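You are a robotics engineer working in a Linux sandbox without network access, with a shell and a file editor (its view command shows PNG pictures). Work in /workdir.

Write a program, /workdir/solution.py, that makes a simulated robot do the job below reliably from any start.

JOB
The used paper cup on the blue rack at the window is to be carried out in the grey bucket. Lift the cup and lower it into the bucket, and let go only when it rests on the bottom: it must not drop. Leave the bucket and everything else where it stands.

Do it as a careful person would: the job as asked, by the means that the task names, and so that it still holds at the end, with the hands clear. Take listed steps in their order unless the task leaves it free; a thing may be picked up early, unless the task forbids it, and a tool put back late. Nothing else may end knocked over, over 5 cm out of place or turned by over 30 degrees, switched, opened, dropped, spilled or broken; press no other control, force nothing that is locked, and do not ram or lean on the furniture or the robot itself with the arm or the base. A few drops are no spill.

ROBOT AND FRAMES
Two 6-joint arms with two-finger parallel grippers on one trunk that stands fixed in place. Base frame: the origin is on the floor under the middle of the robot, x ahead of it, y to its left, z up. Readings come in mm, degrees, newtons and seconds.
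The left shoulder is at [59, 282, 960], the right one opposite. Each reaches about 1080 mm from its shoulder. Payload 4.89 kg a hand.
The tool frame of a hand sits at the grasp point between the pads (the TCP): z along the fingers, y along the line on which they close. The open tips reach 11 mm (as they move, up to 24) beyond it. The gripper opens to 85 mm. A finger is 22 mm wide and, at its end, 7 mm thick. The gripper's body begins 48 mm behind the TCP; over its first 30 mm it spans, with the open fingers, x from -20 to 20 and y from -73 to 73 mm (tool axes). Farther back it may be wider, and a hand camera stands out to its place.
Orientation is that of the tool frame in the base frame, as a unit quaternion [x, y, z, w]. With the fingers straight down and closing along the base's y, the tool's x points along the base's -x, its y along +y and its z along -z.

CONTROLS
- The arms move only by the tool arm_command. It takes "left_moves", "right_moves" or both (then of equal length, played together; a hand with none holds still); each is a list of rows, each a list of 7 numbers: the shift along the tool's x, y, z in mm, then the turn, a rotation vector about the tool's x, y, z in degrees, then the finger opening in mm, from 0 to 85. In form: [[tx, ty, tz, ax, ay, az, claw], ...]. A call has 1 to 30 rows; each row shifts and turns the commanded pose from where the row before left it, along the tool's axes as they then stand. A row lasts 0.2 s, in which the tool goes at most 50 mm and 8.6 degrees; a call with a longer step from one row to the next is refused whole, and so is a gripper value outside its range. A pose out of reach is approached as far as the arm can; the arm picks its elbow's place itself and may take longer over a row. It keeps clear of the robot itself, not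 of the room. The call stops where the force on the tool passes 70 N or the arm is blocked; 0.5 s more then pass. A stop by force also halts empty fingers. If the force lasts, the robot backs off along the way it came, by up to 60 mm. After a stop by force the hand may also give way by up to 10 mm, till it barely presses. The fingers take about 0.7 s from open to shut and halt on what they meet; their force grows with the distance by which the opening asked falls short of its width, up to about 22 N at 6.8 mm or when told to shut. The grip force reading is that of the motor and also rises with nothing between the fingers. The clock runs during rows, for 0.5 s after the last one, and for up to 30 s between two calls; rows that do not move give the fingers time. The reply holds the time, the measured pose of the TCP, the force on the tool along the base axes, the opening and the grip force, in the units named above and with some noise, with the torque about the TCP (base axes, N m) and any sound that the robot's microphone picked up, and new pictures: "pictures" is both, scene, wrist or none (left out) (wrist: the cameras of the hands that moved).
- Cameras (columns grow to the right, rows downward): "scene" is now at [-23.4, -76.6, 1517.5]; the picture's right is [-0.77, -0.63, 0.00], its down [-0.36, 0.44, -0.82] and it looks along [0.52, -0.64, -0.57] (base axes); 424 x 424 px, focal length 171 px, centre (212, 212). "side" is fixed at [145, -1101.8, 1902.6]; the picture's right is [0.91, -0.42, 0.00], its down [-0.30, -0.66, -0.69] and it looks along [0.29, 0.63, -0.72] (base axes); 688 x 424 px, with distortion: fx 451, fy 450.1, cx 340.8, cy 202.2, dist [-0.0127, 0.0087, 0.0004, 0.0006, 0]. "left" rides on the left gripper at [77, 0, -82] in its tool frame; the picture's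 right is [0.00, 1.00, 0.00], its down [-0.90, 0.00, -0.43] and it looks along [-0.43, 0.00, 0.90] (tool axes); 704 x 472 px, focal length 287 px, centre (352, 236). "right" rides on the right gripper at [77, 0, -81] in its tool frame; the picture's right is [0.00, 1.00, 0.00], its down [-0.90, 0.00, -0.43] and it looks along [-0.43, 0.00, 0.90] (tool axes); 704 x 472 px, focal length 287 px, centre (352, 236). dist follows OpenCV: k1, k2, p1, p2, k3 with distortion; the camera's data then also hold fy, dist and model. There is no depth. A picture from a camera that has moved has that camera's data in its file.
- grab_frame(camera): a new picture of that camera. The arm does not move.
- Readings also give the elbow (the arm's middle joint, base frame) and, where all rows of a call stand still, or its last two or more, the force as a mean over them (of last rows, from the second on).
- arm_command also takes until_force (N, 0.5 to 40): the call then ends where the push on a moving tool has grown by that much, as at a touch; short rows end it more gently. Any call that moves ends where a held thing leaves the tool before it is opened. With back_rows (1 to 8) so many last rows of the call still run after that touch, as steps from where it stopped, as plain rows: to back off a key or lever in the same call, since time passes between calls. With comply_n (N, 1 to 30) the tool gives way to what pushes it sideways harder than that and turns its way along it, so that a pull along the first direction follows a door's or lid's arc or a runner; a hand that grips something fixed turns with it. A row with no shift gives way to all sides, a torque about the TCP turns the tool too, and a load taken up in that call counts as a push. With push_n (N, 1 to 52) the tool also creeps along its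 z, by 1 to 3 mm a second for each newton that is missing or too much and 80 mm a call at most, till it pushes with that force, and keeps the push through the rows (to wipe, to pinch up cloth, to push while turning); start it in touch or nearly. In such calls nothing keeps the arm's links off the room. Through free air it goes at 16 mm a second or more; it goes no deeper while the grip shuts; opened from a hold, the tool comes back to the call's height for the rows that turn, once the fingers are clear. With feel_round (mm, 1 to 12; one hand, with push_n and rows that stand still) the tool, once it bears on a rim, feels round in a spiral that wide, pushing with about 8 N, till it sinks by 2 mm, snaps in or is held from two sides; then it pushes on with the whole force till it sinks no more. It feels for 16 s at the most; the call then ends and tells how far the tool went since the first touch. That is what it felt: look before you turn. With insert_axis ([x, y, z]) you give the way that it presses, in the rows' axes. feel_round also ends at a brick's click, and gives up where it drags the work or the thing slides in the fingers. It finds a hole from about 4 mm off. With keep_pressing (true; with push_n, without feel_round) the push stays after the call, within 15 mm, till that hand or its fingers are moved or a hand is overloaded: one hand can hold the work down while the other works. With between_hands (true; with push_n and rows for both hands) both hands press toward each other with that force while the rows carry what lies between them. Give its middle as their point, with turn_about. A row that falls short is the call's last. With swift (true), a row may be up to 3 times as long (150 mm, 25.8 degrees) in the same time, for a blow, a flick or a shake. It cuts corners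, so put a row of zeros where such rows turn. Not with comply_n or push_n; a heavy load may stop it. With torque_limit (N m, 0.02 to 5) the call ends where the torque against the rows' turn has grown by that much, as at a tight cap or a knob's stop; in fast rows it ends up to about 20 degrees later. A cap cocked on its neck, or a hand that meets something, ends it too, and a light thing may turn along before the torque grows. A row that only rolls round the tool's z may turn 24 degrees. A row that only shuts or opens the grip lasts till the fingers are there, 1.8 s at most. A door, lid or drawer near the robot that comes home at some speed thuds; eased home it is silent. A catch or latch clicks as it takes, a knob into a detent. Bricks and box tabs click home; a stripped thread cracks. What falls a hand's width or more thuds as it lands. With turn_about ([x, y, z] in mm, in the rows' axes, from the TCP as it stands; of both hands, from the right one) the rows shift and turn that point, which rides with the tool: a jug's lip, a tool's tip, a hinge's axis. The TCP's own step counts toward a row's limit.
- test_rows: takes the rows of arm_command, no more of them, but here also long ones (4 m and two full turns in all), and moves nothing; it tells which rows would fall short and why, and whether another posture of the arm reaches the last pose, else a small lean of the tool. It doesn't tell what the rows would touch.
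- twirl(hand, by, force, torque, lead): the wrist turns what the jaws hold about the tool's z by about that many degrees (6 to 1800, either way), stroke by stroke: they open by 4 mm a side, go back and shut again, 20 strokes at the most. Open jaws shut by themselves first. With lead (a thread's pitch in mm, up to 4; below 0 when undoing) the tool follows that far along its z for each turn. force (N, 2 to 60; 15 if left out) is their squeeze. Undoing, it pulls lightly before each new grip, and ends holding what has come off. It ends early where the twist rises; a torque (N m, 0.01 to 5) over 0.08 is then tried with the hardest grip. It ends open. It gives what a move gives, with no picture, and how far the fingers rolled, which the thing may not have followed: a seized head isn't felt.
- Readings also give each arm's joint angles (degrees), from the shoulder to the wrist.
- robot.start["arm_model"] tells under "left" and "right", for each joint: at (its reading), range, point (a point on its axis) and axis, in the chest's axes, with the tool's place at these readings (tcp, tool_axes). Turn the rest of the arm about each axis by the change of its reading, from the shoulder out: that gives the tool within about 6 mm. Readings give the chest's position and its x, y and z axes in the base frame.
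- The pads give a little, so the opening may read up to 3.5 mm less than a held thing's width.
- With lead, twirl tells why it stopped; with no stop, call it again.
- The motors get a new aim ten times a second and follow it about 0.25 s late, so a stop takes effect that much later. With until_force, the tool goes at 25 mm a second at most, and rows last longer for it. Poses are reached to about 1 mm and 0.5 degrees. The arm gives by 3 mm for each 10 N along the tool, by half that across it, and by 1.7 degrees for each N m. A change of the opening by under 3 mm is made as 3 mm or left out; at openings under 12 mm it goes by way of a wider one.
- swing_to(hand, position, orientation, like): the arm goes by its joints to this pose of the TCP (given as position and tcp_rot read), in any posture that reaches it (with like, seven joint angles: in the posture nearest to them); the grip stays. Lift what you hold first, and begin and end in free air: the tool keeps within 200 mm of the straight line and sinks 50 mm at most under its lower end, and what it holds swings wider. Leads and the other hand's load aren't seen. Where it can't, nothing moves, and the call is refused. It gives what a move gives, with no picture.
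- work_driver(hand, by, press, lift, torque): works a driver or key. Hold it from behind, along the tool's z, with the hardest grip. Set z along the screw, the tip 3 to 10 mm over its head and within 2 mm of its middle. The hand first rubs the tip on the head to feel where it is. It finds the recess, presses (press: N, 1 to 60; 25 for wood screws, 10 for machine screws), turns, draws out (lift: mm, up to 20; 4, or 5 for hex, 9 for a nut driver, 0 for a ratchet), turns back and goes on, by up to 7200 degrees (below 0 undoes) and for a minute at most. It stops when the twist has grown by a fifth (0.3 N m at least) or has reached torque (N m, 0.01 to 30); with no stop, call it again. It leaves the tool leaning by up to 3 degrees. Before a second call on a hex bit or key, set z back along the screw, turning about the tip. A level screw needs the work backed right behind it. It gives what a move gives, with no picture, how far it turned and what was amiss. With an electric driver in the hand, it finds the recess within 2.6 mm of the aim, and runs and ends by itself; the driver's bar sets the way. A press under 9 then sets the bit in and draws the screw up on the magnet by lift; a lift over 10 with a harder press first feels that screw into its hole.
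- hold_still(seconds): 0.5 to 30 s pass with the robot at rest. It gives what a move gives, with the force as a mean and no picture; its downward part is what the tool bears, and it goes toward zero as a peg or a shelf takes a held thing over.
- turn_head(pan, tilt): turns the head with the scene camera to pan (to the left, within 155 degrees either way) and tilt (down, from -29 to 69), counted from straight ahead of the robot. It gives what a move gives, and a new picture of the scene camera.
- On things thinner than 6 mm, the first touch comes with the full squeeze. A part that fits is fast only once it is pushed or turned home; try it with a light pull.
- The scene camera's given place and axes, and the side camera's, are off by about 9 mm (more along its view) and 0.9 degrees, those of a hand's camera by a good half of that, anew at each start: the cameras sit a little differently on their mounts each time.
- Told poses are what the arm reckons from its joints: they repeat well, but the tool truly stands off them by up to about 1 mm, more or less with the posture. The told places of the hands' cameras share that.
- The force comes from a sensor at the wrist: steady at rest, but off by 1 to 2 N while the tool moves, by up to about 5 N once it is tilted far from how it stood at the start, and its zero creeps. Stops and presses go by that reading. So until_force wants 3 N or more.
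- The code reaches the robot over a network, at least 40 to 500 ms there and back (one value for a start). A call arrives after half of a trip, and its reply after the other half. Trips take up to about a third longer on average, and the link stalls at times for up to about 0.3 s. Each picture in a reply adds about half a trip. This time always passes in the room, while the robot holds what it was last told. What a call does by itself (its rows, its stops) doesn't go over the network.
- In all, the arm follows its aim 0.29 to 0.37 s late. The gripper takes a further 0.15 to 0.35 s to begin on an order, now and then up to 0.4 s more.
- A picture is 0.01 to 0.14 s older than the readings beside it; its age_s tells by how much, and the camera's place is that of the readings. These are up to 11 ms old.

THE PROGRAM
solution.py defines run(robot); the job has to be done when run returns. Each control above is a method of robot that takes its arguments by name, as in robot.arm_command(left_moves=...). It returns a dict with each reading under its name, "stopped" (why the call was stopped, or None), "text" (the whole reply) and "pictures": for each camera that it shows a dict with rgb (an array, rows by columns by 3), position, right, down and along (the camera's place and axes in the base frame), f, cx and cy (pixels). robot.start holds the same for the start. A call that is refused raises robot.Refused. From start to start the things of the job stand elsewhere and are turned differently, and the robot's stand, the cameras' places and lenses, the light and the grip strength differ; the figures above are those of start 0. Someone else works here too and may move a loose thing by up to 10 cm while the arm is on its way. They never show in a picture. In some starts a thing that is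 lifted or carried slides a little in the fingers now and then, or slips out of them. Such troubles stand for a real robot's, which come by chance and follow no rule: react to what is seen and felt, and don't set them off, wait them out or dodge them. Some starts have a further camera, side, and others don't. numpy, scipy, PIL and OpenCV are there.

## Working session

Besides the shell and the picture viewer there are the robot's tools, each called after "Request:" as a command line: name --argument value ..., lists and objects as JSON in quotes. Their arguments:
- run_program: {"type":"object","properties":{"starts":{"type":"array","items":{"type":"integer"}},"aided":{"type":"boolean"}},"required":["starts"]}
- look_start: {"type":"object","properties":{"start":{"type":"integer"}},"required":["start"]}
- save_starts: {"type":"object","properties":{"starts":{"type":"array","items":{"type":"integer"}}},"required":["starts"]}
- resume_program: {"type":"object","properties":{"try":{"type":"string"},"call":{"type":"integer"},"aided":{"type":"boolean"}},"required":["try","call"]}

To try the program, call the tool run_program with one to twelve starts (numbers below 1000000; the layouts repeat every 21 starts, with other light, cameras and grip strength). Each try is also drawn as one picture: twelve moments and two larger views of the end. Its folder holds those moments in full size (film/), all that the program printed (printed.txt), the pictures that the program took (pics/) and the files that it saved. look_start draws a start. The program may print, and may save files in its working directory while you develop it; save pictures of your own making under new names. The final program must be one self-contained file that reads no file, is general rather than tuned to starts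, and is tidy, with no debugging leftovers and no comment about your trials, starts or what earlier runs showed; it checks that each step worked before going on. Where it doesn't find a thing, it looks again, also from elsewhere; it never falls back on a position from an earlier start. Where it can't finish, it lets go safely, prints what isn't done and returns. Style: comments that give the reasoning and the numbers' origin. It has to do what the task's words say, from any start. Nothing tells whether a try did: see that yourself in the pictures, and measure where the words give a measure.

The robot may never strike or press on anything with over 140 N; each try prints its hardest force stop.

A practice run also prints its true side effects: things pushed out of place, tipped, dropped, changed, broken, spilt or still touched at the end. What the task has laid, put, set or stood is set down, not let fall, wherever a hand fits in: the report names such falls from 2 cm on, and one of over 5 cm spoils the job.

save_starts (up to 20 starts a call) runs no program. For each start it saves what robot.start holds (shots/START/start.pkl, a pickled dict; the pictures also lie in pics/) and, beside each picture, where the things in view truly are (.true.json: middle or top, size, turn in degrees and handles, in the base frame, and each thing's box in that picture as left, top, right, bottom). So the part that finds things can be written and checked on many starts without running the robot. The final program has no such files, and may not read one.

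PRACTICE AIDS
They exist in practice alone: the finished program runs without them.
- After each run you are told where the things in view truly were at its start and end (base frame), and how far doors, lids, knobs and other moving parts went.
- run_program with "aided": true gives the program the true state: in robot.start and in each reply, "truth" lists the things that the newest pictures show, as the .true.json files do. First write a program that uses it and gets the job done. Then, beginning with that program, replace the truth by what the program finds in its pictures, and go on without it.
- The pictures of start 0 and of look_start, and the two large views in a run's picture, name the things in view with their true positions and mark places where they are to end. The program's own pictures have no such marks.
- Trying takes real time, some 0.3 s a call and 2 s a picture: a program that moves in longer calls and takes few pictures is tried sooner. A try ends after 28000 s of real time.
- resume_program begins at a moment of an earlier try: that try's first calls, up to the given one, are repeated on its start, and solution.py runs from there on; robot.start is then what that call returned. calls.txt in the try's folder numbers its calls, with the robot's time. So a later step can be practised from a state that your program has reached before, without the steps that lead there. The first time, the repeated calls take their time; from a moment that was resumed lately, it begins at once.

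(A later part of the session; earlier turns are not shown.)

```bash
cd /workdir && ls && wc -l solution.py && cat solution.py | sed -n 1,420p
```

```text
__pycache__
build.sh
cams.py
dev
final.py
mont.py
pics
runs
shots
solution.py
src
src_bak_017
start0
summ.py
1299 solution.py
"""Lower the paper cup into the bucket and let go of it when it rests on the bottom.

The right hand does the work and its camera does the looking:
  1. Three pictures side by side give the rack's height and the things on it.
     Cup and bucket are found by matching their shapes and colours to the pictures.
  2. The cup is taken by one end, so that the hand stays above it in the bucket:
     by a pinch on the rim, or, where the rim can't be reached, round its foot.
     A ball model of hand, wrist and forearm picks the way with the most room.
  3. The cup goes down into the bucket until the wrist feels the bottom. Only then
     do the fingers open; a last look from above shows that the cup is there.
Every step is checked. After a setback the hand clears off and looks afresh.

Lengths are in mm, angles in degrees, forces in N. A pose is a 4 x 4 matrix in the
base frame; most functions take whole arrays of poses.
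"""
from collections import namedtuple

import cv2
import numpy as np
from scipy.spatial import ConvexHull, cKDTree
from scipy.spatial.transform import Rotation

X, Y, Z = np.eye(3)

# Cup and bucket are cones, with their frame in the middle of the foot and z toward
# the mouth. Their measures: height, and radius at the foot, under the rim and of the rim.
Cone = namedtuple("Cone", "height r_foot r_top r_rim")
CUP = Cone(132.0, 28.5, 40.0, 42.0)
BUCKET = Cone(265.0, 103.0, 130.0, 137.0)
# The cup is white with two tan bands: height of each edge, and +1 where tan lies above it.
BAND_EDGES = np.array([(27.0, 1), (52.5, -1), (79.0, 1), (104.0, -1)])
BUCKET_FLOOR = 4.0  # thickness of the bucket's bottom
BOTTOM_RADIUS = 99.5  # inside the bucket

# The hand, from the robot's description: the full opening, and in the tool frame the
# camera's place and its axes (the picture's right, its down, and the line of sight).
WIDE_OPEN = 85.0
CAMERA = np.array([77.0, 0.0, -81.0])
CAMERA_AXES = np.array([(0, 1, 0), (-0.9, 0, -0.43), (-0.43, 0, 0.9)])


class Setback(Exception):
    """A step did not work out."""


# ---------------------------------------------------------------- geometry

def length(v):
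    return np.linalg.norm(v, axis=-1)


def unit(v):
    return v / np.maximum(length(v), 1e-9)[..., None]


def dot(a, b):
    return (a * b).sum(-1)


def vector(x, y, z):
    return np.stack(np.broadcast_arrays(x, y, z), -1).astype(float)


def combinations(*choices):
    """Every combination of the choices, as one array for each of them."""
    return [values.ravel() for values in np.meshgrid(*choices, indexing="ij")]


def shift(v):
    """The pose that moves by a vector."""
    pose = np.tile(np.eye(4), np.shape(v)[:-1] + (1, 1))
    pose[..., :3, 3] = v
    return pose


def turn(about, degrees):
    """The pose that turns about a unit vector."""
    rotvec = about * np.radians(degrees)[..., None]
    pose = shift(np.zeros(rotvec.shape))
    matrices = Rotation.from_rotvec(rotvec.reshape(-1, 3)).as_matrix()
    pose[..., :3, :3] = matrices.reshape(rotvec.shape + (3,))
    return pose


def frame(origin, z, x):
    pose = shift(origin)
    pose[..., :3, :3] = np.stack([x, np.cross(z, x), z], -1)
    return pose


def place(pose):
    return pose[..., :3, 3]


def axis(pose):
    return pose[..., :3, 2]


def carry(pose, points):
    """Points given in the frame of a pose, in the base frame."""
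    return points @ np.swapaxes(pose[..., :3, :3], -1, -2) + place(pose)[..., None, :]


def angle(a, b):
    return np.degrees(np.arccos(np.clip(dot(a, b), -1, 1)))


def heading(v):
    return np.degrees(np.arctan2(v[..., 1], v[..., 0]))


def level(degrees):
    """The horizontal unit vector with this heading."""
    return vector(np.cos(np.radians(degrees)), np.sin(np.radians(degrees)), 0)


def middle(cup):
    return place(cup) + axis(cup) * CUP.height / 2


def lowest(cup):
    """Height of the cup's lowest point."""
    rise = axis(cup)[..., 2]
    slant = np.sqrt(np.maximum(1 - rise ** 2, 0))
    return place(cup)[..., 2] + np.minimum(-CUP.r_foot * slant,
                                           CUP.height * rise - CUP.r_rim * slant)


# The cup rests on its foot, on its side (the wide rim lifts its axis) or on its rim.
# These are the angles of its axis from the vertical.
UPRIGHT = 0.0
LYING = 90 - np.degrees(np.arctan((CUP.r_rim - CUP.r_foot) / CUP.height))
INVERTED = 180.0


def resting(x, y, yaw, tilt, ground):
    """Pose of a cup that touches the ground with its middle over x, y."""
    cup = turn(Z, yaw) @ turn(Y, tilt) @ shift(-Z * CUP.height / 2)
    return shift(vector(x, y, ground - lowest(cup))) @ cup


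def cup_balls():
    """The cup as balls (x, y, z, radius): three along its axis, and rings for its two edges."""
    ring = level(np.arange(0, 360, 45))
    return np.vstack([[(0, 0, 30, 31), (0, 0, 62, 34), (0, 0, 95, 37)],
                      np.c_[ring * (CUP.r_foot - 6) + Z * 6, np.full(8, 7)],
                      np.c_[ring * (CUP.r_rim - 6) + Z * (CUP.height - 6), np.full(8, 7)]])


def hand_balls(opening):
    """The hand as balls (x, y, z, radius) in the tool frame, after the gripper's measures.
    The last two are the camera."""
    tip = 24 - 13 * (opening / 85) ** 2  # the tips swing from 24 (shut) back to 11 (open)
    pad = opening / 2
    finger = np.array([(-5, pad + 4, tip - 6, 6), (5, pad + 4, tip - 6, 6),
                       (-5, pad + 4, tip - 17, 7), (5, pad + 4, tip - 17, 7),
                       (0, pad + 8, tip - 31, 12), (0, pad + 15, tip - 48, 16),
                       (0, pad / 2 + 31, tip / 2 - 57, 18), (0, 46, -66, 20)])
    body = [(0, 0, -75, 27), (-34, 0, -100, 22)] + [(0, 0, z, 40) for z in range(-115, -280, -32)]
    camera = [(50, 0, -105, 18), (81, 0, -98, 23)]
    return np.vstack([finger, finger * (1, -1, 1, 1), body, camera])


def with_cup(balls, cup_in_hand):
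    """The hand's balls together with those of the cup, if it holds one."""
    if cup_in_hand is None:
        return balls
    held = cup_balls()
    return np.vstack([balls, np.c_[carry(cup_in_hand, held[:, :3]), held[:, 3]]])


# ---------------------------------------------------------------- the right arm

# From robot.start["arm_model"]: a point on the first joint's axis at shoulder height, upper
# arm and forearm, the two wrist links, and how far the tool works beside that axis.
SHOULDER = np.array([60.0, -420.0, 960.0])
UPPER_ARM, FOREARM, WRIST_LINK, TOOL_LINK, SIDE_OFFSET = 425.0, 392.0, 100.0, 242.0, 134.0
FOREARM_OFFSET = 127.0  # the forearm runs this far to the right of the tool's plane
HOUSING_REACH, HOUSING_RADIUS = 200.0, 60.0  # the shoulder joint's housing stands out to the left


def wrist_axes(tcp, z):
    """The last wrist joint, the normal of the arm's plane, and the direction of the wrist link."""
    last = tcp - TOOL_LINK * z
    span = np.maximum(length((last - SHOULDER)[..., :2]), SIDE_OFFSET)
    left = level(heading(last - SHOULDER) - np.degrees(np.arcsin(SIDE_OFFSET / span)) + 90)
    return last, left, unit(np.cross(z, left))


def rolled(tcp, z, roll):
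    """The tool's pose with the last joint at this angle; at 0 the camera faces the wrist."""
    link = wrist_axes(tcp, z)[2]
    roll = np.radians(roll)[..., None]
    return frame(tcp, z, -link * np.cos(roll) - np.cross(z, link) * np.sin(roll))


class Posture:
    """The arm, elbow up, for poses of the tool."""

    def __init__(self, tool):
        self.tool = tool
        self.last, self.left, self.link = wrist_axes(place(tool), axis(tool))
        self.first = self.last - WRIST_LINK * self.link
        self.chord = self.first - SHOULDER - SIDE_OFFSET * self.left
        self.spare_reach = UPPER_ARM + FOREARM - length(self.chord)
        self.roll = np.degrees(np.arctan2(dot(tool[..., :3, 1], self.link),
                                          -dot(tool[..., :3, 0], self.link)))

    def ease(self):
        """Millimetres or degrees to the nearest limit: full stretch, the wrist too near the
        shoulder, the last joint's stop at 175, and the joint before it, which lines up
        with its neighbours at 0 and brings the camera to the forearm at 154."""
        bend = angle(axis(self.tool), self.left)
        return np.min([self.spare_reach, length((self.last - SHOULDER)[..., :2]) - 210,
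                       165 - np.abs(self.roll), bend - 18, 151 - bend], 0)

    def balls(self):
        """Centres and radii of balls round the wrist and the forearm's outer half."""
        span = np.minimum(length(self.chord), UPPER_ARM + FOREARM)[..., None]
        back = (FOREARM ** 2 - UPPER_ARM ** 2 + span ** 2) / (2 * span)
        up = np.sqrt(np.maximum(FOREARM ** 2 - back ** 2, 0))
        to_elbow = up * np.cross(unit(self.chord), self.left) - back * unit(self.chord)
        end = self.first - FOREARM_OFFSET * self.left
        centres = [self.last + 20 * self.link, self.last - 45 * self.link,
                   self.first + 15 * self.left, self.first - 55 * self.left,
                   *(end + part * to_elbow for part in (0, 0.17, 0.33, 0.5))]
        return np.stack(centres, -2), np.array([44, 44, 48, 48, 62, 50, 46, 46])


def leaned(tool, pivot):
    """Poses that are out of reach, leaned forward about a pivot (tool frame) until they aren't."""
    tool = np.array(tool)
    poses = tool.reshape(-1, 4, 4)
    short = np.arange(len(poses))
    for _ in range(30):
        posture = Posture(poses[short])
        needs = posture.spare_reach < 14  # twice the 6 mm that the arm model may be off, and a little
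        short = short[needs]
        if len(short) == 0:
            break
        centre = carry(poses[short], pivot[None])[:, 0]
        poses[short] = shift(centre) @ turn(posture.left[needs], -1.5) @ shift(-centre) @ poses[short]
    return tool


def between(start, goal, step):
    """Poses on a straight way, with start and goal, at most `step` mm and 7 degrees apart.

    A row may turn by 8.6. The last joint's angle is blended, not the orientation,
    so that the joint never passes its stop.
    """
    rolls = Posture(np.array([start, goal])).roll

    def divided(parts):
        t = np.linspace(0, 1, parts + 1)[:, None]
        return rolled((1 - t) * place(start) + t * place(goal),
                      unit((1 - t) * axis(start) + t * axis(goal)), np.linspace(*rolls, parts + 1))

    turns = length(steps(divided(100))[:, 3:])
    return divided(int(max(length(place(goal) - place(start)) / step, 100 * turns.max() / 7)) + 1)


def route(poses, step):
    """Straight ways from each pose to the next, joined up."""
    return np.concatenate([np.array(poses[:1])]
                          + [between(a, b, step)[1:] for a, b in zip(poses, poses[1:])])


def steps(poses):
    """Shift and turn from each pose to the next, as arm_command takes them."""
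    change = np.linalg.inv(poses[:-1]) @ poses[1:]
    return np.c_[place(change), Rotation.from_matrix(change[:, :3, :3]).as_rotvec(degrees=True)]


# ---------------------------------------------------------------- seeing

# The least share of a model's edges that has to show for a thing to count as seen. The cup
# and its light top stand out clearly; grey on blue, or anything in the bucket's shade, less so.
CUP_SEEN, TOP_SEEN = 0.55, 0.7
BUCKET_SEEN, BOTTOM_SEEN, SHADED_CUP_SEEN, FINGERS_SEEN = 0.38, 0.42, 0.45, 0.45


class View:
    """A picture of the hand's camera, as two maps that don't depend on the exposure.

    warm is log(red / blue): white and grey are near 0, the tan bands 0.65 above that,
    the blue rack 0.3 below. bright is log(green). What the hand hides is NaN in both.
    """

    def __init__(self, picture, tool, mount_error, hiding):
        self.rgb, self.tool = picture["rgb"], tool
        self.eye = np.array(picture["position"], float) + tool[:3, :3] @ mount_error
        self.axes = np.array([picture["right"], picture["down"], picture["along"]], float)
        self.f = picture["f"]
        self.centre = np.array([picture["cx"], picture["cy"]]) - 0.5
        self.lens = np.array([[self.f, 0, self.centre[0]], [0, self.f, self.centre[1]], [0, 0, 1]])
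        # The blur and the added 8 keep the grain of dark parts out of the logarithm.
        log = np.log(cv2.GaussianBlur(self.rgb.astype(np.float32), (0, 0), 0.8) + 8)
        self.warm, self.bright = log[..., 0] - log[..., 2], log[..., 1].copy()
        hidden = np.zeros(self.warm.shape, np.uint8)
        centres = carry(tool, hiding[:, :3])
        depths = (centres - self.eye) @ self.axes[2]
        for (u, v), radius, depth in zip(self.pixel(centres), hiding[:, 3], depths):
            if depth > 2 * radius:
                cv2.circle(hidden, (int(u), int(v)), int(self.f * (radius + 2) / depth), 1, -1)
        self.warm[hidden > 0] = self.bright[hidden > 0] = np.nan

    def pixel(self, points):
        seen = (points - self.eye) @ self.axes.T
        return seen[..., :2] * self.f / np.maximum(seen[..., 2:], 1) + self.centre

    def read(self, image, points):
        """The image's values at an array of rows by columns of points; NaN outside it."""
        return cv2.remap(image, self.pixel(points).astype(np.float32), None, cv2.INTER_LINEAR,
                         borderMode=cv2.BORDER_CONSTANT, borderValue=np.nan)


class Sight:
    """How a cone looks from an eye, for an array of poses of the cone."""

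    def __init__(self, cone, poses, eye):
        self.cone, self.eye = cone, eye
        self.foot, self.axis = place(poses)[:, None], axis(poses)[:, None]
        self.slope = (cone.r_top - cone.r_foot) / cone.height
        self.eye_height = dot(eye - self.foot, self.axis)
        aside = eye - self.foot - self.eye_height[..., None] * self.axis
        self.front = unit(aside + 1e-6)
        # The outer wall is seen as far as this angle round from the front.
        self.limb = np.arccos(np.clip((cone.r_foot + self.slope * self.eye_height)
                                      / np.maximum(length(aside), 1e-6), -1, 1))

    def outward(self, around):
        return (np.cos(around)[..., None] * self.front
                + np.sin(around)[..., None] * np.cross(self.axis, self.front))

    def arc(self, near, count, part=1.0):
        """Outward directions along the near or far part of a circle, and the angle each stands for."""
        half = np.where(near, self.limb, np.pi - self.limb) * part
        around = np.where(near, 0, np.pi) + half * ((np.arange(count) + 0.5) * 2 / count - 1)
        return self.outward(around), np.broadcast_to(2 * half / count, around.shape)

    def outline(self, gap):
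        """Points just inside and just outside the outline, and the length each pair stands for."""
        height, r_foot, _, r_rim = self.cone
        points, runs = [], []
        for near, count, h, r in ((self.eye_height < height, 28, height, r_rim),
                                  (self.eye_height > 0, 12, 0, r_foot)):
            out, span = self.arc(near, count)
            points.append(self.foot + h * self.axis + r * out)
            runs.append(np.cross(self.axis, out) * (r * span)[..., None])
        h = ((np.arange(8) + 0.5) * height / 8)[:, None]
        has_sides = ((self.limb > 0) & (self.limb < np.pi))[..., None]
        for out in (self.outward(self.limb), self.outward(-self.limb)):
            points.append(self.foot + h * self.axis + (r_foot + self.slope * h) * out)
            runs.append(np.repeat((self.axis + self.slope * out) * height / 8 * has_sides, 8, 1))
        points = np.concatenate(points, 1)
        across = np.cross(np.concatenate(runs, 1), unit(points - self.eye))
        outside = np.sign(dot(across, points - self.foot - self.axis * height / 2))
        step = gap * unit(across) * outside[..., None]
        return points - step, points + step, length(across)

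    def bands(self, gap):
        """Like outline, for the tan and the white side of the cup's band edges."""
        out, span = (np.repeat(a, len(BAND_EDGES), 1) for a in self.arc(True, 8, 0.85))
        h, tan_side = np.tile(BAND_EDGES, (8, 1)).T
        r = self.cone.r_foot + self.slope * h
        points = self.foot + h[:, None] * self.axis + r[:, None] * out
        facing = np.clip(dot(unit(self.eye - points), out - self.slope * self.axis), 0, 1)
        # A slanting view shortens the step, but it has to stay within the 25 mm band.
        along = np.minimum(gap / np.maximum(facing, 0.1), 10) * tan_side
        step = along[..., None] * (self.axis + self.slope * out)
        return points + step, points - step, span * r * np.minimum(2.5 * facing, 1)


def agreement(contrasts, weights):
    """Share of the model's edges that show their contrast, from -1 to 1.

    Hidden edges don't count, but less than 60 % of the model can't give full marks.
    """
    contrasts, weights = np.concatenate(contrasts, 1), np.concatenate(weights, 1)
    seen = (weights * ~np.isnan(contrasts)).sum(1)
    return np.nansum(np.tanh(contrasts) * weights, 1) / np.maximum(seen, 0.6 * weights.sum(1))


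def cup_match(view, cups, gap):
    """The cup is warmer and brighter than what is round it, and its bands are warmer still."""
    sight = Sight(CUP, cups, view.eye)
    pale = view.warm + 0.35 * view.bright
    inside, outside, outline_weight = sight.outline(gap)
    tan, white, band_weight = sight.bands(gap)
    # 0.25 is about a third of the full contrasts, so that shade doesn't matter.
    return agreement([(view.read(pale, inside) - view.read(pale, outside)) / 0.25,
                      (view.read(view.warm, tan) - view.read(view.warm, white)) / 0.25],
                     [outline_weight, band_weight])


def bucket_match(view, buckets, gap):
    """The bucket is warmer than the rack and darker than the window behind it,
    has a light lip round a dark mouth, and is all of one colour."""
    inside, outside, outline_weight = Sight(BUCKET, buckets, view.eye).outline(gap)
    colour = view.read(view.warm, inside)
    warmer = colour - view.read(view.warm, outside)
    darker = view.read(view.bright, outside) - view.read(view.bright, inside)
    ring = level(np.arange(0, 360, 10))
    lip = carry(buckets, ring * (BUCKET.r_rim - 4) + Z * BUCKET.height)
    mouth = carry(buckets, ring * (BUCKET.r_rim - 8 - 2 * gap) + Z * BUCKET.height)
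    lighter = view.read(view.bright, lip) - view.read(view.bright, mouth)
    lip_weight = np.full(lighter.shape, 2 * np.pi * BUCKET.r_rim / len(ring))
    # Grey spans a warmth of about 0.25 from light to shade; blue cartons lie far below it.
    grey = np.clip(2 - np.abs(colour) / 0.4, 0, 1)
    greyness = np.nansum(grey, 1) / np.maximum(np.isfinite(grey).sum(1), 1)
    return greyness ** 2 * agreement([np.maximum(warmer / 0.12, darker / 0.4), lighter / 0.2],
                                     [outline_weight, lip_weight])


def bottom_match(view, buckets, gap):
    """From above, the bucket's bottom is lighter than the wall round it, and the rim ends in an edge."""
    ring = level(np.arange(0, 360, 6))
    inside, outside = (view.read(view.bright, carry(buckets, ring * r + Z * BUCKET_FLOOR))
                       for r in (BOTTOM_RADIUS - gap, BOTTOM_RADIUS + gap))
```

```bash
cd /workdir && cat solution.py | sed -n 420,860p
```

```text
                       for r in (BOTTOM_RADIUS - gap, BOTTOM_RADIUS + gap))
    # The rim is half as far from the camera, so half the gap is as many pixels.
    on_rim, off_rim = (carry(buckets, ring * r + Z * BUCKET.height)
                       for r in (BUCKET.r_rim - gap / 2, BUCKET.r_rim + gap / 2))
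    edge = np.hypot((view.read(view.warm, on_rim) - view.read(view.warm, off_rim)) / 0.15,
                    (view.read(view.bright, on_rim) - view.read(view.bright, off_rim)) / 0.4)
    return agreement([(inside - outside) / 0.15, edge], [np.ones(edge.shape)] * 2)


def top_match(view, cups, gap):
    """In the bucket's shade a standing cup shows by its upper end: a light ring or disc."""
    upright = axis(cups)[0, 2] > 0
    height, radius = (CUP.height, CUP.r_rim) if upright else (0, CUP.r_foot)
    ring = level(np.arange(0, 360, 10))
    on, off = (view.read(view.bright, carry(cups, ring * r + Z * height))
               for r in (radius - 2, radius + gap))
    return agreement([(on - off) / 0.4], [np.ones(on.shape)])


def finger_match(view, offsets, gap):
    """The wide open fingers are darker than what is behind them, or of another colour."""
    pad, along = WIDE_OPEN / 2, np.linspace(0, 1, 8)
    # The outline of a fingertip (22 wide less its rounded edge, 7 thick, 11 beyond the TCP),
    # and which way is in.
    edges = [(vector(-9.5, pad, 7 - 27 * along), Y),
             (vector(14 * along - 6, pad, 11.5), Y),
             (vector(11, pad + 1.5 + 4 * along, 11), -1.3 * X),
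             (vector(11, pad + 6.7, 10 - 6 * along), -Y)]
    inside, outside = (
        carry(view.tool @ offsets, np.vstack([(points + step * inward) * (1, side, 1)
                                              for points, inward in edges for side in (1, -1)]))
        for step in (gap, -gap))
    darker = view.read(view.bright, outside) - view.read(view.bright, inside)
    tinted = np.abs(view.read(view.warm, outside) - view.read(view.warm, inside))
    return agreement([(darker + 0.5 * tinted) / 0.5], [np.ones(darker.shape)])


def fit(match, views, model, guess, spread, gaps):
    """Pose and match of the best model(*parameters) near a guess.

    It samples round the guess and keeps the best eighth, again and again. A wide gap
    across the edges draws the model in from afar, a narrow one then sets it exactly.
    """
    def rate(parameters, gap):
        poses = model(*parameters.T)
        return np.mean([match(view, poses, gap) for view in views], 0)

    random = np.random.default_rng(0)
    guess, spread = np.array(guess, float), np.array(spread, float)
    count = 40 * len(guess)
    for gap in np.repeat(gaps, 3):
        samples = guess + spread * random.standard_normal((count, len(guess)))
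        best = samples[np.argsort(-rate(samples, gap))[:count // 8]]
        guess, spread = best.mean(0), 0.35 * spread + 0.75 * best.std(0)
    return model(*guess), rate(guess[None], gaps[-1])[0]


def best_of(results, least):
    """The pose with the best match, or None if that is under the least."""
    pose, match = max(results, key=lambda result: result[1])
    return pose if match >= least else None


def peaks(spots, values, count):
    """The best spots that lie more than a cup's radius apart."""
    values, found = values.copy(), []
    for _ in range(count):
        found.append(spots[np.argmax(values)])
        values[length(spots[:, :2] - found[-1][:2]) < CUP.r_rim] = -np.inf
    return found


def spots_near(centre, radius, step):
    """A grid of x, y within a circle."""
    offsets = np.stack(combinations(*[np.arange(-radius, radius + 1, step)] * 2), 1)
    return centre[:2] + offsets[length(offsets) <= radius]


def find_mount_error(views):
    """How far the camera sits from its told place, in tool axes, by where it sees the fingers."""
    def model(x, y, z):
        return shift(vector(x, y, z))

    # Three times the 5 mm that the told place may be off.
    tries = np.stack(combinations(*[np.arange(-15, 16, 2.5)] * 3), 1)
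    guess = tries[np.argmax(sum(finger_match(view, model(*tries.T), 2) for view in views))]
    offset, match = fit(finger_match, views, model, guess, (2, 2, 2), (2, 1, 0.6))
    return -place(offset), match


def find_cup(views, ground, centre, radius, least=CUP_SEEN):
    """Pose of the cup at rest within a radius of a centre, or None."""
    view = views[0]
    # Only places with narrow warm stripes in sight are worth the full model.
    warm = np.nan_to_num(view.warm)
    size = int(view.f * 60 / length(view.eye - centre)) | 1  # 60 mm is over two bands wide
    stripes = cv2.morphologyEx(np.maximum(warm, 0), cv2.MORPH_TOPHAT, np.ones((size, size)))
    stripes = cv2.GaussianBlur(stripes, (0, 0), size / 3)
    spots = spots_near(centre, radius, 9)
    results = []
    for tilt in (UPRIGHT, LYING, INVERTED):
        def model(x, y, yaw=0.0):
            return resting(x, y, yaw, tilt, ground)

        promise = np.nan_to_num(view.read(stripes, middle(model(*spots.T))[:, None])[:, 0])
        tries = spots[np.argsort(-promise)[:400]]
        if tilt == LYING:
            index, yaw = combinations(np.arange(len(tries)), np.arange(0, 360, 20))
            tries = np.c_[tries[index], yaw]
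        for guess in peaks(tries, cup_match(view, model(*tries.T), 7), 2):
            results.append(fit(cup_match, views, model, guess, (6, 6, 8)[:len(guess)], (7, 4, 2.5)))
    return best_of(results, least)


def track_cup(view, cup):
    """Pose of a resting cup from close by, where its size tells its height too; or None."""
    tilt = angle(axis(cup), Z)

    def model(x, y, ground, yaw=0.0):
        return resting(x, y, yaw, tilt, ground)

    guess, spread = [*middle(cup)[:2], lowest(cup)], [7, 7, 4]
    if abs(tilt - LYING) < 1:
        guess, spread = guess + [heading(axis(cup))], spread + [4]
    return best_of([fit(cup_match, [view], model, guess, spread, (7, 4, 2.5, 2))], CUP_SEEN)


def find_held_cup(view, cup_in_hand):
    """Pose of the cup in the tool frame, or None. Between the pads it can slide and swing about y."""
    def model(x, y, z, sway, swing):
        return view.tool @ shift(vector(x, y, z)) @ turn(X, sway) @ turn(Y, swing) @ cup_in_hand

    z, swing = combinations(np.arange(-20, 31, 5), np.arange(-45, 46, 5))
    tries = np.c_[0 * z, 0 * z, z, 0 * z, swing]
    guess = tries[np.argmax(cup_match(view, model(*tries.T), 5))]
    cup = best_of([fit(cup_match, [view], model, start, (3, 2, 4, 2, 4), (5, 3, 2))
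                   for start in (np.zeros(5), guess)], CUP_SEEN)
    return None if cup is None else np.linalg.inv(view.tool) @ cup


def find_bucket(views, rack, centre, radius):
    """Pose of the bucket within a radius of a centre, or None."""
    def model(x, y):
        return shift(vector(x, y, rack))

    spots = spots_near(centre, radius, 12)
    results = [fit(bucket_match, views, model, guess, (8, 8), (9, 6, 4))
               for guess in peaks(spots, bucket_match(views[0], model(*spots.T), 9), 4)]
    return best_of(results, BUCKET_SEEN)


def refit_bucket(views, rack, bucket):
    """The bucket's pose made more exact by further views and a better height of the rack."""
    return fit(bucket_match, views, lambda x, y: shift(vector(x, y, rack)),
               place(bucket)[:2], (8, 8), (6, 4))[0]


def find_bottom(view, bucket):
    """Pose of the bucket from a view into it, within 130 mm of where it was, or None."""
    def model(x, y):
        return shift(vector(x, y, place(bucket)[2]))

    spots = spots_near(place(bucket), 130, 6)
    return best_of([fit(bottom_match, [view], model, guess, (5, 5), (7, 5, 3.5))
                    for guess in peaks(spots, bottom_match(view, model(*spots.T), 7), 3)], BOTTOM_SEEN)


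def find_cup_inside(view, bucket):
    """Pose of the cup on the bucket's bottom, or None."""
    floor = place(bucket)[2] + BUCKET_FLOOR
    spots = spots_near(place(bucket), BOTTOM_RADIUS - CUP.r_foot, 3)
    results = []
    for tilt in (UPRIGHT, INVERTED):
        def model(x, y, ground=floor):
            return resting(x, y, 0.0, tilt, ground)

        guess = spots[np.argmax(top_match(view, model(*spots.T), 6))]
        results.append(fit(top_match, [view], model, (*guess, floor), (2, 2, 4), (6, 4)))
    cup = best_of(results, TOP_SEEN)
    return find_cup([view], floor, place(bucket), 50, SHADED_CUP_SEEN) if cup is None else cup
# ---------------------------------------------------------------- free space

BASELINE = 60.0  # between the pictures of a row: a pixel is then about 10 mm of depth at the cup


def parallax(view, other, rays):
    """Parallax of a view's pixels against a view beside it, scaled to the baseline; negative if unknown.

    The arm misses its aims by a millimetre or two, so each pair is aligned by its own readings.
    """
    side = int(np.sign(dot(other.eye - view.eye, view.axes[0])))
    x = side * unit(other.eye - view.eye)
    z = unit(view.axes[2] - x * dot(x, view.axes[2]))
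    warps = [view.lens @ np.array([x, np.cross(z, x), z]) @ v.axes.T @ np.linalg.inv(v.lens)
             for v in (view, other)]
    size = view.warm.shape[::-1]
    pair = [cv2.warpPerspective(v.rgb, warp, size, borderMode=cv2.BORDER_REPLICATE)[:, ::side]
            for v, warp in zip((view, other), warps)]
    # 96 pixels of parallax reach as near as 180 mm. The penalties are OpenCV's advice for 5 x 5.
    reach = 96
    matcher = cv2.StereoSGBM_create(0, reach, 5, P1=600, P2=4800, disp12MaxDiff=1, uniquenessRatio=8,
                                    speckleWindowSize=200, speckleRange=1,
                                    mode=cv2.STEREO_SGBM_MODE_HH)
    found = matcher.compute(*(np.pad(image, ((0, 0), (reach, 0), (0, 0))) for image in pair))
    found = cv2.warpPerspective(found[:, reach:][:, ::side] / 16, warps[0], size, borderValue=-1,
                                flags=cv2.INTER_NEAREST | cv2.WARP_INVERSE_MAP)
    return found * dot(rays, z) * BASELINE / length(other.eye - view.eye)


def stereo_points(views):
    """Points in space from three views in a row, where both outer views agree with the middle one."""
    left, mid, right = views
    rows, columns = np.indices(mid.warm.shape)
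    rays = vector(columns, rows, 1) @ np.linalg.inv(mid.lens).T @ mid.axes
    one, other = parallax(mid, left, rays), parallax(mid, right, rays)
    hand = cv2.dilate(np.isnan(mid.warm).astype(np.uint8), np.ones((15, 15)))
    # Under 8 pixels a point is over 2 m away.
    good = (np.minimum(one, other) > 8) & (np.abs(one - other) < 1.5) & (hand == 0)
    return mid.eye + rays[good] * (2 * mid.f * BASELINE / (one + other)[good])[:, None]


def rack_height(points):
    """The rack's top is the level with the most points within the arm's working heights; or None."""
    counts, levels = np.histogram(points[:, 2], np.arange(SHOULDER[2] - 300, SHOULDER[2] + 300, 4))
    peak = levels[np.argmax(np.convolve(counts, np.ones(3), "same"))] + 2
    return np.median(points[np.abs(points[:, 2] - peak) < 10, 2]) if counts.max() > 1000 else None


def solid(points, cell):
    """The points that share their cell with others; lone ones are errors of the stereo."""
    cells = np.round(points / cell)
    _, index, counts = np.unique(cells, axis=0, return_inverse=True, return_counts=True)
    return points[counts[index.ravel()] >= 5]


def front_edge(top):
    """The straight line along which most of the top's nearest points lie:
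    its normal away from the shoulder, and its distance from it."""
    cells = np.unique(np.round(top / 5), axis=0) * 5 - SHOULDER[:2]
    normals = level(np.arange(-90, 90, 0.5))
    depths = cells @ normals[:, :2].T
    edges = np.percentile(depths, 0.5, axis=0)
    best = np.argmax((np.abs(depths - edges) < 8).sum(0) * (edges > 0))
    return normals[best], edges[best]


class Space:
    """What the arm has to keep clear of: rack, bucket, the other things, and the unseen beyond."""

    MARGIN = 25.0  # wanted round everything: twice the worst error of the pictures

    def __init__(self, points, rack, bucket, cup):
        self.rack, self.bucket = rack, bucket
        # The robot's own shoulder and trunk come into the pictures too.
        offset = (points - SHOULDER)[:, :2]
        off_trunk = (offset[:, 0] > 150) | (offset[:, 1] < 0)
        points = points[off_trunk & (length(offset) > HOUSING_REACH + 30)]
        above = points[:, 2] - rack
        # The top's front lip reaches 30 mm down, and marks its edge best.
        self.top = solid(points[(above > -30) & (above < 10)], 15)[:, :2]
        self.edge_normal, self.edge_distance = front_edge(self.top)
        # Bucket and cup are known better by their models than by their points.
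        off_bucket = length((points - place(bucket))[:, :2]) > BUCKET.r_rim + 40
        other = off_bucket & (above > 25) & (above < 500)
        if cup is not None:
            in_cup = carry(np.linalg.inv(cup), points) - Z * CUP.height / 2
            other &= ((length(in_cup[:, :2]) > CUP.r_rim + 10)
                      | (np.abs(in_cup[:, 2]) > CUP.height / 2 + 15))
        things = solid(points[other], 10)
        # Things stand on the rack, so what lies under a seen point is taken as filled.
        cells = np.unique(np.round((things - Z * rack) / 5) * 5, axis=0)
        columns = np.vstack([cells[cells[:, 2] >= drop] - Z * drop for drop in range(0, 500, 10)])
        self.things = cKDTree(np.unique(columns, axis=0) + Z * rack)
        # Window glass doesn't show. So the arm keeps over what is known to be in the room:
        # the rack's top, the bucket, and the robot's own place.
        ring = level(np.arange(0, 360, 15))[:, :2]
        known = [self.top, place(bucket)[:2] + ring * (BUCKET.r_rim + 25), SHOULDER[:2] + ring * 400]
        self.walls = ConvexHull(np.vstack(known)).equations

    def distance(self, points):
        """From points to the nearest obstacle but the rack's top."""
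        r = length((points - place(self.bucket))[..., :2])
        h = points[..., 2] - self.rack
        on_wall = np.clip(h, 0, BUCKET.height)
        r_wall = np.interp(on_wall, (0, BUCKET.height), (BOTTOM_RADIUS + 2, BUCKET.r_top - 1))
        wall = np.hypot(r - r_wall, h - on_wall) - 2
        # Lip, spout and hanging handle, wherever they point: a ring 30 thick round the rim.
        handle = np.hypot(r - BUCKET.r_rim - 9, h - BUCKET.height + 17) - 17
        beyond = (points[..., :2] @ self.walls[:, :2].T + self.walls[:, 2]).max(-1)
        things = self.things.query(points, distance_upper_bound=100)[0]
        return np.min([wall, handle, -beyond, things], 0)

    def is_bare(self, points):
        """Whether the rack's top was seen half a cup's length round points.
        Plain paint leaves holes in the stereo, so gaps up to its radius are bridged."""
        around = points[..., None, :2] + CUP.height / 2 * level(np.arange(0, 360, 45))[:, :2]
        on_rack = dot(points - SHOULDER, self.edge_normal) > self.edge_distance + CUP.height / 2
        return on_rack & (cKDTree(self.top).query(around)[0].max(-1) < CUP.r_rim)

    def cost(self, tool, opening, cup_in_hand=None):
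        """How tight poses of the tool are: 0 with the margin all round, infinite where they can't be."""
        posture = Posture(tool)
        hand = hand_balls(opening)
        arm_centres, arm_radii = posture.balls()
        centres = np.concatenate([carry(tool, hand[:, :3]), arm_centres], -2)
        # The rack's height is known best of all, so it needs 10 mm less of a margin.
        over_rack = centres[..., 2] - self.rack + 10
        room = np.minimum(self.distance(centres), over_rack) - np.r_[hand[:, 3], arm_radii]
        # The shoulder is level with the rack's top; its housing nears the edge as the arm swings right.
        housing = HOUSING_REACH * dot(posture.left, self.edge_normal) + HOUSING_RADIUS
        at_edge, ease = self.edge_distance - housing, posture.ease()
        # The balls are a little larger than the hand, so a few mm of overlap is no touch.
        possible = (room.min(-1) > -5) & (ease > 0) & (at_edge > 10)
        if cup_in_hand is not None:
            cup = cup_balls()
            cup_room = self.distance(carry(tool @ cup_in_hand, cup[:, :3])) - cup[:, 3]
            room = np.concatenate([room, cup_room], -1)
        # The wrist's sensor can't feel a touch at the shoulder, so that gets 15 mm more of a margin.
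        room = np.concatenate([room, at_edge[..., None] - 15], -1)
        cost = (np.maximum(self.MARGIN - room, 0) ** 2).sum(-1) + np.maximum(12 - ease, 0) ** 2
        return np.where(possible, cost, np.inf)


# ---------------------------------------------------------------- planning

# A grasp: the tool's pose in the cup's frame, the openings for coming or going and for
# holding, and a cost that puts the safer grasps first.
Grasp = namedtuple("Grasp", "pose opening hold cost")
# A grasp put to use: the tool's pose in the room, and its ways down from free air and back up.
Pick = namedtuple("Pick", "grasp tool way_in way_out cost")


def rim_pinch(side):
    """One finger inside and one outside the wall, along its 7 degree slope, 8 mm below the rim.
    A single wall bears the full squeeze. side puts the camera to the left or the right."""
    pose = frame(vector(37, 0, CUP.height - 8), -axis(turn(Y, 7)), side * Y)
    return Grasp(pose, opening=44.0, hold=0.0, cost=0.0)


def foot_grip(slant):
    """Across the cup 24 mm from its foot, slanting to its axis. The pads meet it where it is
    63 mm wide. It gives like a spring of about 0.5 N/mm, so 7 mm less holds it with 3 to 4 N."""
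    pose = shift(24 * Z) @ turn(Y, -slant)
    return Grasp(pose, opening=82.0, hold=56.0, cost=2000.0 + 20 * slant)


# With these the cup can stand in the bucket while the wrist is still above the rim.
END_GRASPS = [rim_pinch(1), rim_pinch(-1), foot_grip(0), foot_grip(27), foot_grip(33), foot_grip(39)]
# These take a lying cup from above, only to move it to where an end can be reached.
SIDE_GRASPS = [foot_grip(LYING)._replace(pose=foot_grip(LYING).pose @ turn(Z, 180))]
APPROACH = 70.0  # the last stretch to a grasp runs along the fingers
STAGES = (APPROACH, APPROACH / 2, 0)  # at these distances from the grasp the hand stops and looks


def raised(tool, cup_in_hand, space, offsets):
    """Ways from poses up to where hand and cup clear the bucket's rim by 35 mm,
    with a sideways offset taken within the first 70 mm."""
    balls = with_cup(hand_balls(WIDE_OPEN), cup_in_hand)
    bottom = (carry(tool, balls[:, :3])[..., 2] - balls[:, 3]).min(-1)
    rise = np.maximum(space.rack + BUCKET.height + 35 - bottom, 1)[..., None] * np.linspace(0, 1, 9)
    moves = rise[..., None] * Z + np.minimum(rise / 70, 1)[..., None] * offsets[..., None, :]
    return leaned(shift(moves) @ tool[..., None, :, :], pivot(cup_in_hand))


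def pivot(cup_in_hand):
    """The point that keeps its place when the hand leans: the held cup's middle, else the TCP."""
    return np.zeros(3) if cup_in_hand is None else middle(cup_in_hand)


def way_up(space, tool, opening, cup_in_hand=None):
    """The roomiest way up, straight or slanting, and its cost."""
    offsets = np.vstack([np.zeros(3), 45 * level(np.arange(0, 360, 45))])
    ways = raised(tool, cup_in_hand, space, offsets)
    costs = space.cost(ways, opening, cup_in_hand).mean(-1) + length(offsets)
    return ways[np.argmin(costs)], costs.min()


def grasp_poses(space, cup, grasp):
    """The tool's poses for a grasp all round the cup's axis, and their costs."""
    tools = cup[..., None, :, :] @ turn(Z, np.arange(0, 360, 15)) @ grasp.pose
    costs = np.mean([space.cost(tools @ shift(-back * Z), grasp.opening) for back in STAGES], 0)
    # Other things being equal, the wrist should turn little.
    return tools, costs + grasp.cost + np.abs(Posture(tools).roll)


def plan_pick(space, cup, grasps):
    """The roomiest of the grasps, with its ways in and out, or None."""
    picks = []
    for grasp in grasps:
        tools, costs = grasp_poses(space, cup, grasp)
        for i in np.argsort(costs)[:4]:
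            if np.isfinite(costs[i]):
                way_in, cost_in = way_up(space, tools[i] @ shift(-APPROACH * Z), grasp.opening)
                way_out, cost_out = way_up(space, tools[i], grasp.hold, np.linalg.inv(grasp.pose))
                cost = costs[i] + cost_in + cost_out
                if np.isfinite(cost):
                    picks.append(Pick(grasp, tools[i], way_in[::-1], way_out, cost))
    return min(picks, key=lambda pick: pick.cost, default=None)


def plan_descent(space, cup_in_hand, opening):
    """The roomiest way straight down to where the cup stands on the bucket's bottom, or None."""
    # The end of the cup that is far from the hand goes down. A little tilt that brings the
    # hand nearer to the vertical is allowed: up to 14 degrees the cup settles, at 21 it tips.
    far_end = axis(cup_in_hand) * np.sign(axis(cup_in_hand)[2])
    tilt, yaw, x, y = combinations((0, 6, 12), np.arange(0, 360, 20), *[np.arange(-45, 46, 15)] * 2)
    sideways = unit(np.cross(far_end, Z) + 1e-6 * Y)
    down = turn(sideways, np.minimum(tilt, angle(far_end, Z)))[:, :3, :3] @ far_end
    centre = middle(cup_in_hand)
    upended = np.linalg.inv(frame(*np.broadcast_arrays(centre, -down, sideways)))
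    floor = space.rack + BUCKET_FLOOR
    spots = place(space.bucket) + vector(x, y, BUCKET_FLOOR + CUP.height / 2)
    tools = leaned(shift(spots) @ turn(Z, yaw) @ upended, centre)
    tools = shift(vector(0, 0, floor - lowest(tools @ cup_in_hand))) @ tools
    tilt = 90 - np.abs(angle(axis(tools @ cup_in_hand), Z) - 90)
    costs = np.where(tilt <= 14, space.cost(tools, opening, cup_in_hand) + 5 * tilt ** 2, np.inf)
    # Other things being equal, the cup goes to the middle and the wrist turns little.
    costs += 3 * np.hypot(x, y) + 0.5 * np.abs(Posture(tools).roll)
    best = np.argsort(costs)[:200]
    ways = raised(tools[best], cup_in_hand, space, np.zeros(3))
    costs = costs[best] + space.cost(ways, opening, cup_in_hand).mean(-1)
    return ways[np.argmin(costs), ::-1] if np.isfinite(costs.min()) else None


def plan_shift(space, cup, pick):
    """The way down to a bare spot where a lying cup's foot can be reached, or None."""
    x, y, yaw = combinations(*[np.arange(-280, 281, 40)] * 2, np.arange(0, 360, 20))
    moves = shift(middle(cup) + vector(x, y, 0)) @ turn(Z, yaw) @ shift(-middle(cup))
    balls = cup_balls()
    room = (space.distance(carry(moves @ cup, balls[:, :3])) - balls[:, 3]).min(-1)
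    moves = moves[space.is_bare(middle(moves @ cup)) & (room > space.MARGIN)]
    if len(moves) == 0:
        return None
    cup_in_hand, later = np.linalg.inv(pick.grasp.pose), foot_grip(27)
    from_above = moves @ cup @ turn(Z, 180) @ later.pose
    costs = (space.cost(moves @ pick.tool, pick.grasp.opening, cup_in_hand)
             + sum(space.cost(from_above @ shift(-back * Z), later.opening) for back in (0, APPROACH))
             + length(middle(moves @ cup) - middle(cup)))
    way, cost = way_up(space, moves[np.argmin(costs)] @ pick.tool, pick.grasp.opening, cup_in_hand)
    return way[::-1] if np.isfinite(cost + costs.min()) else None
```

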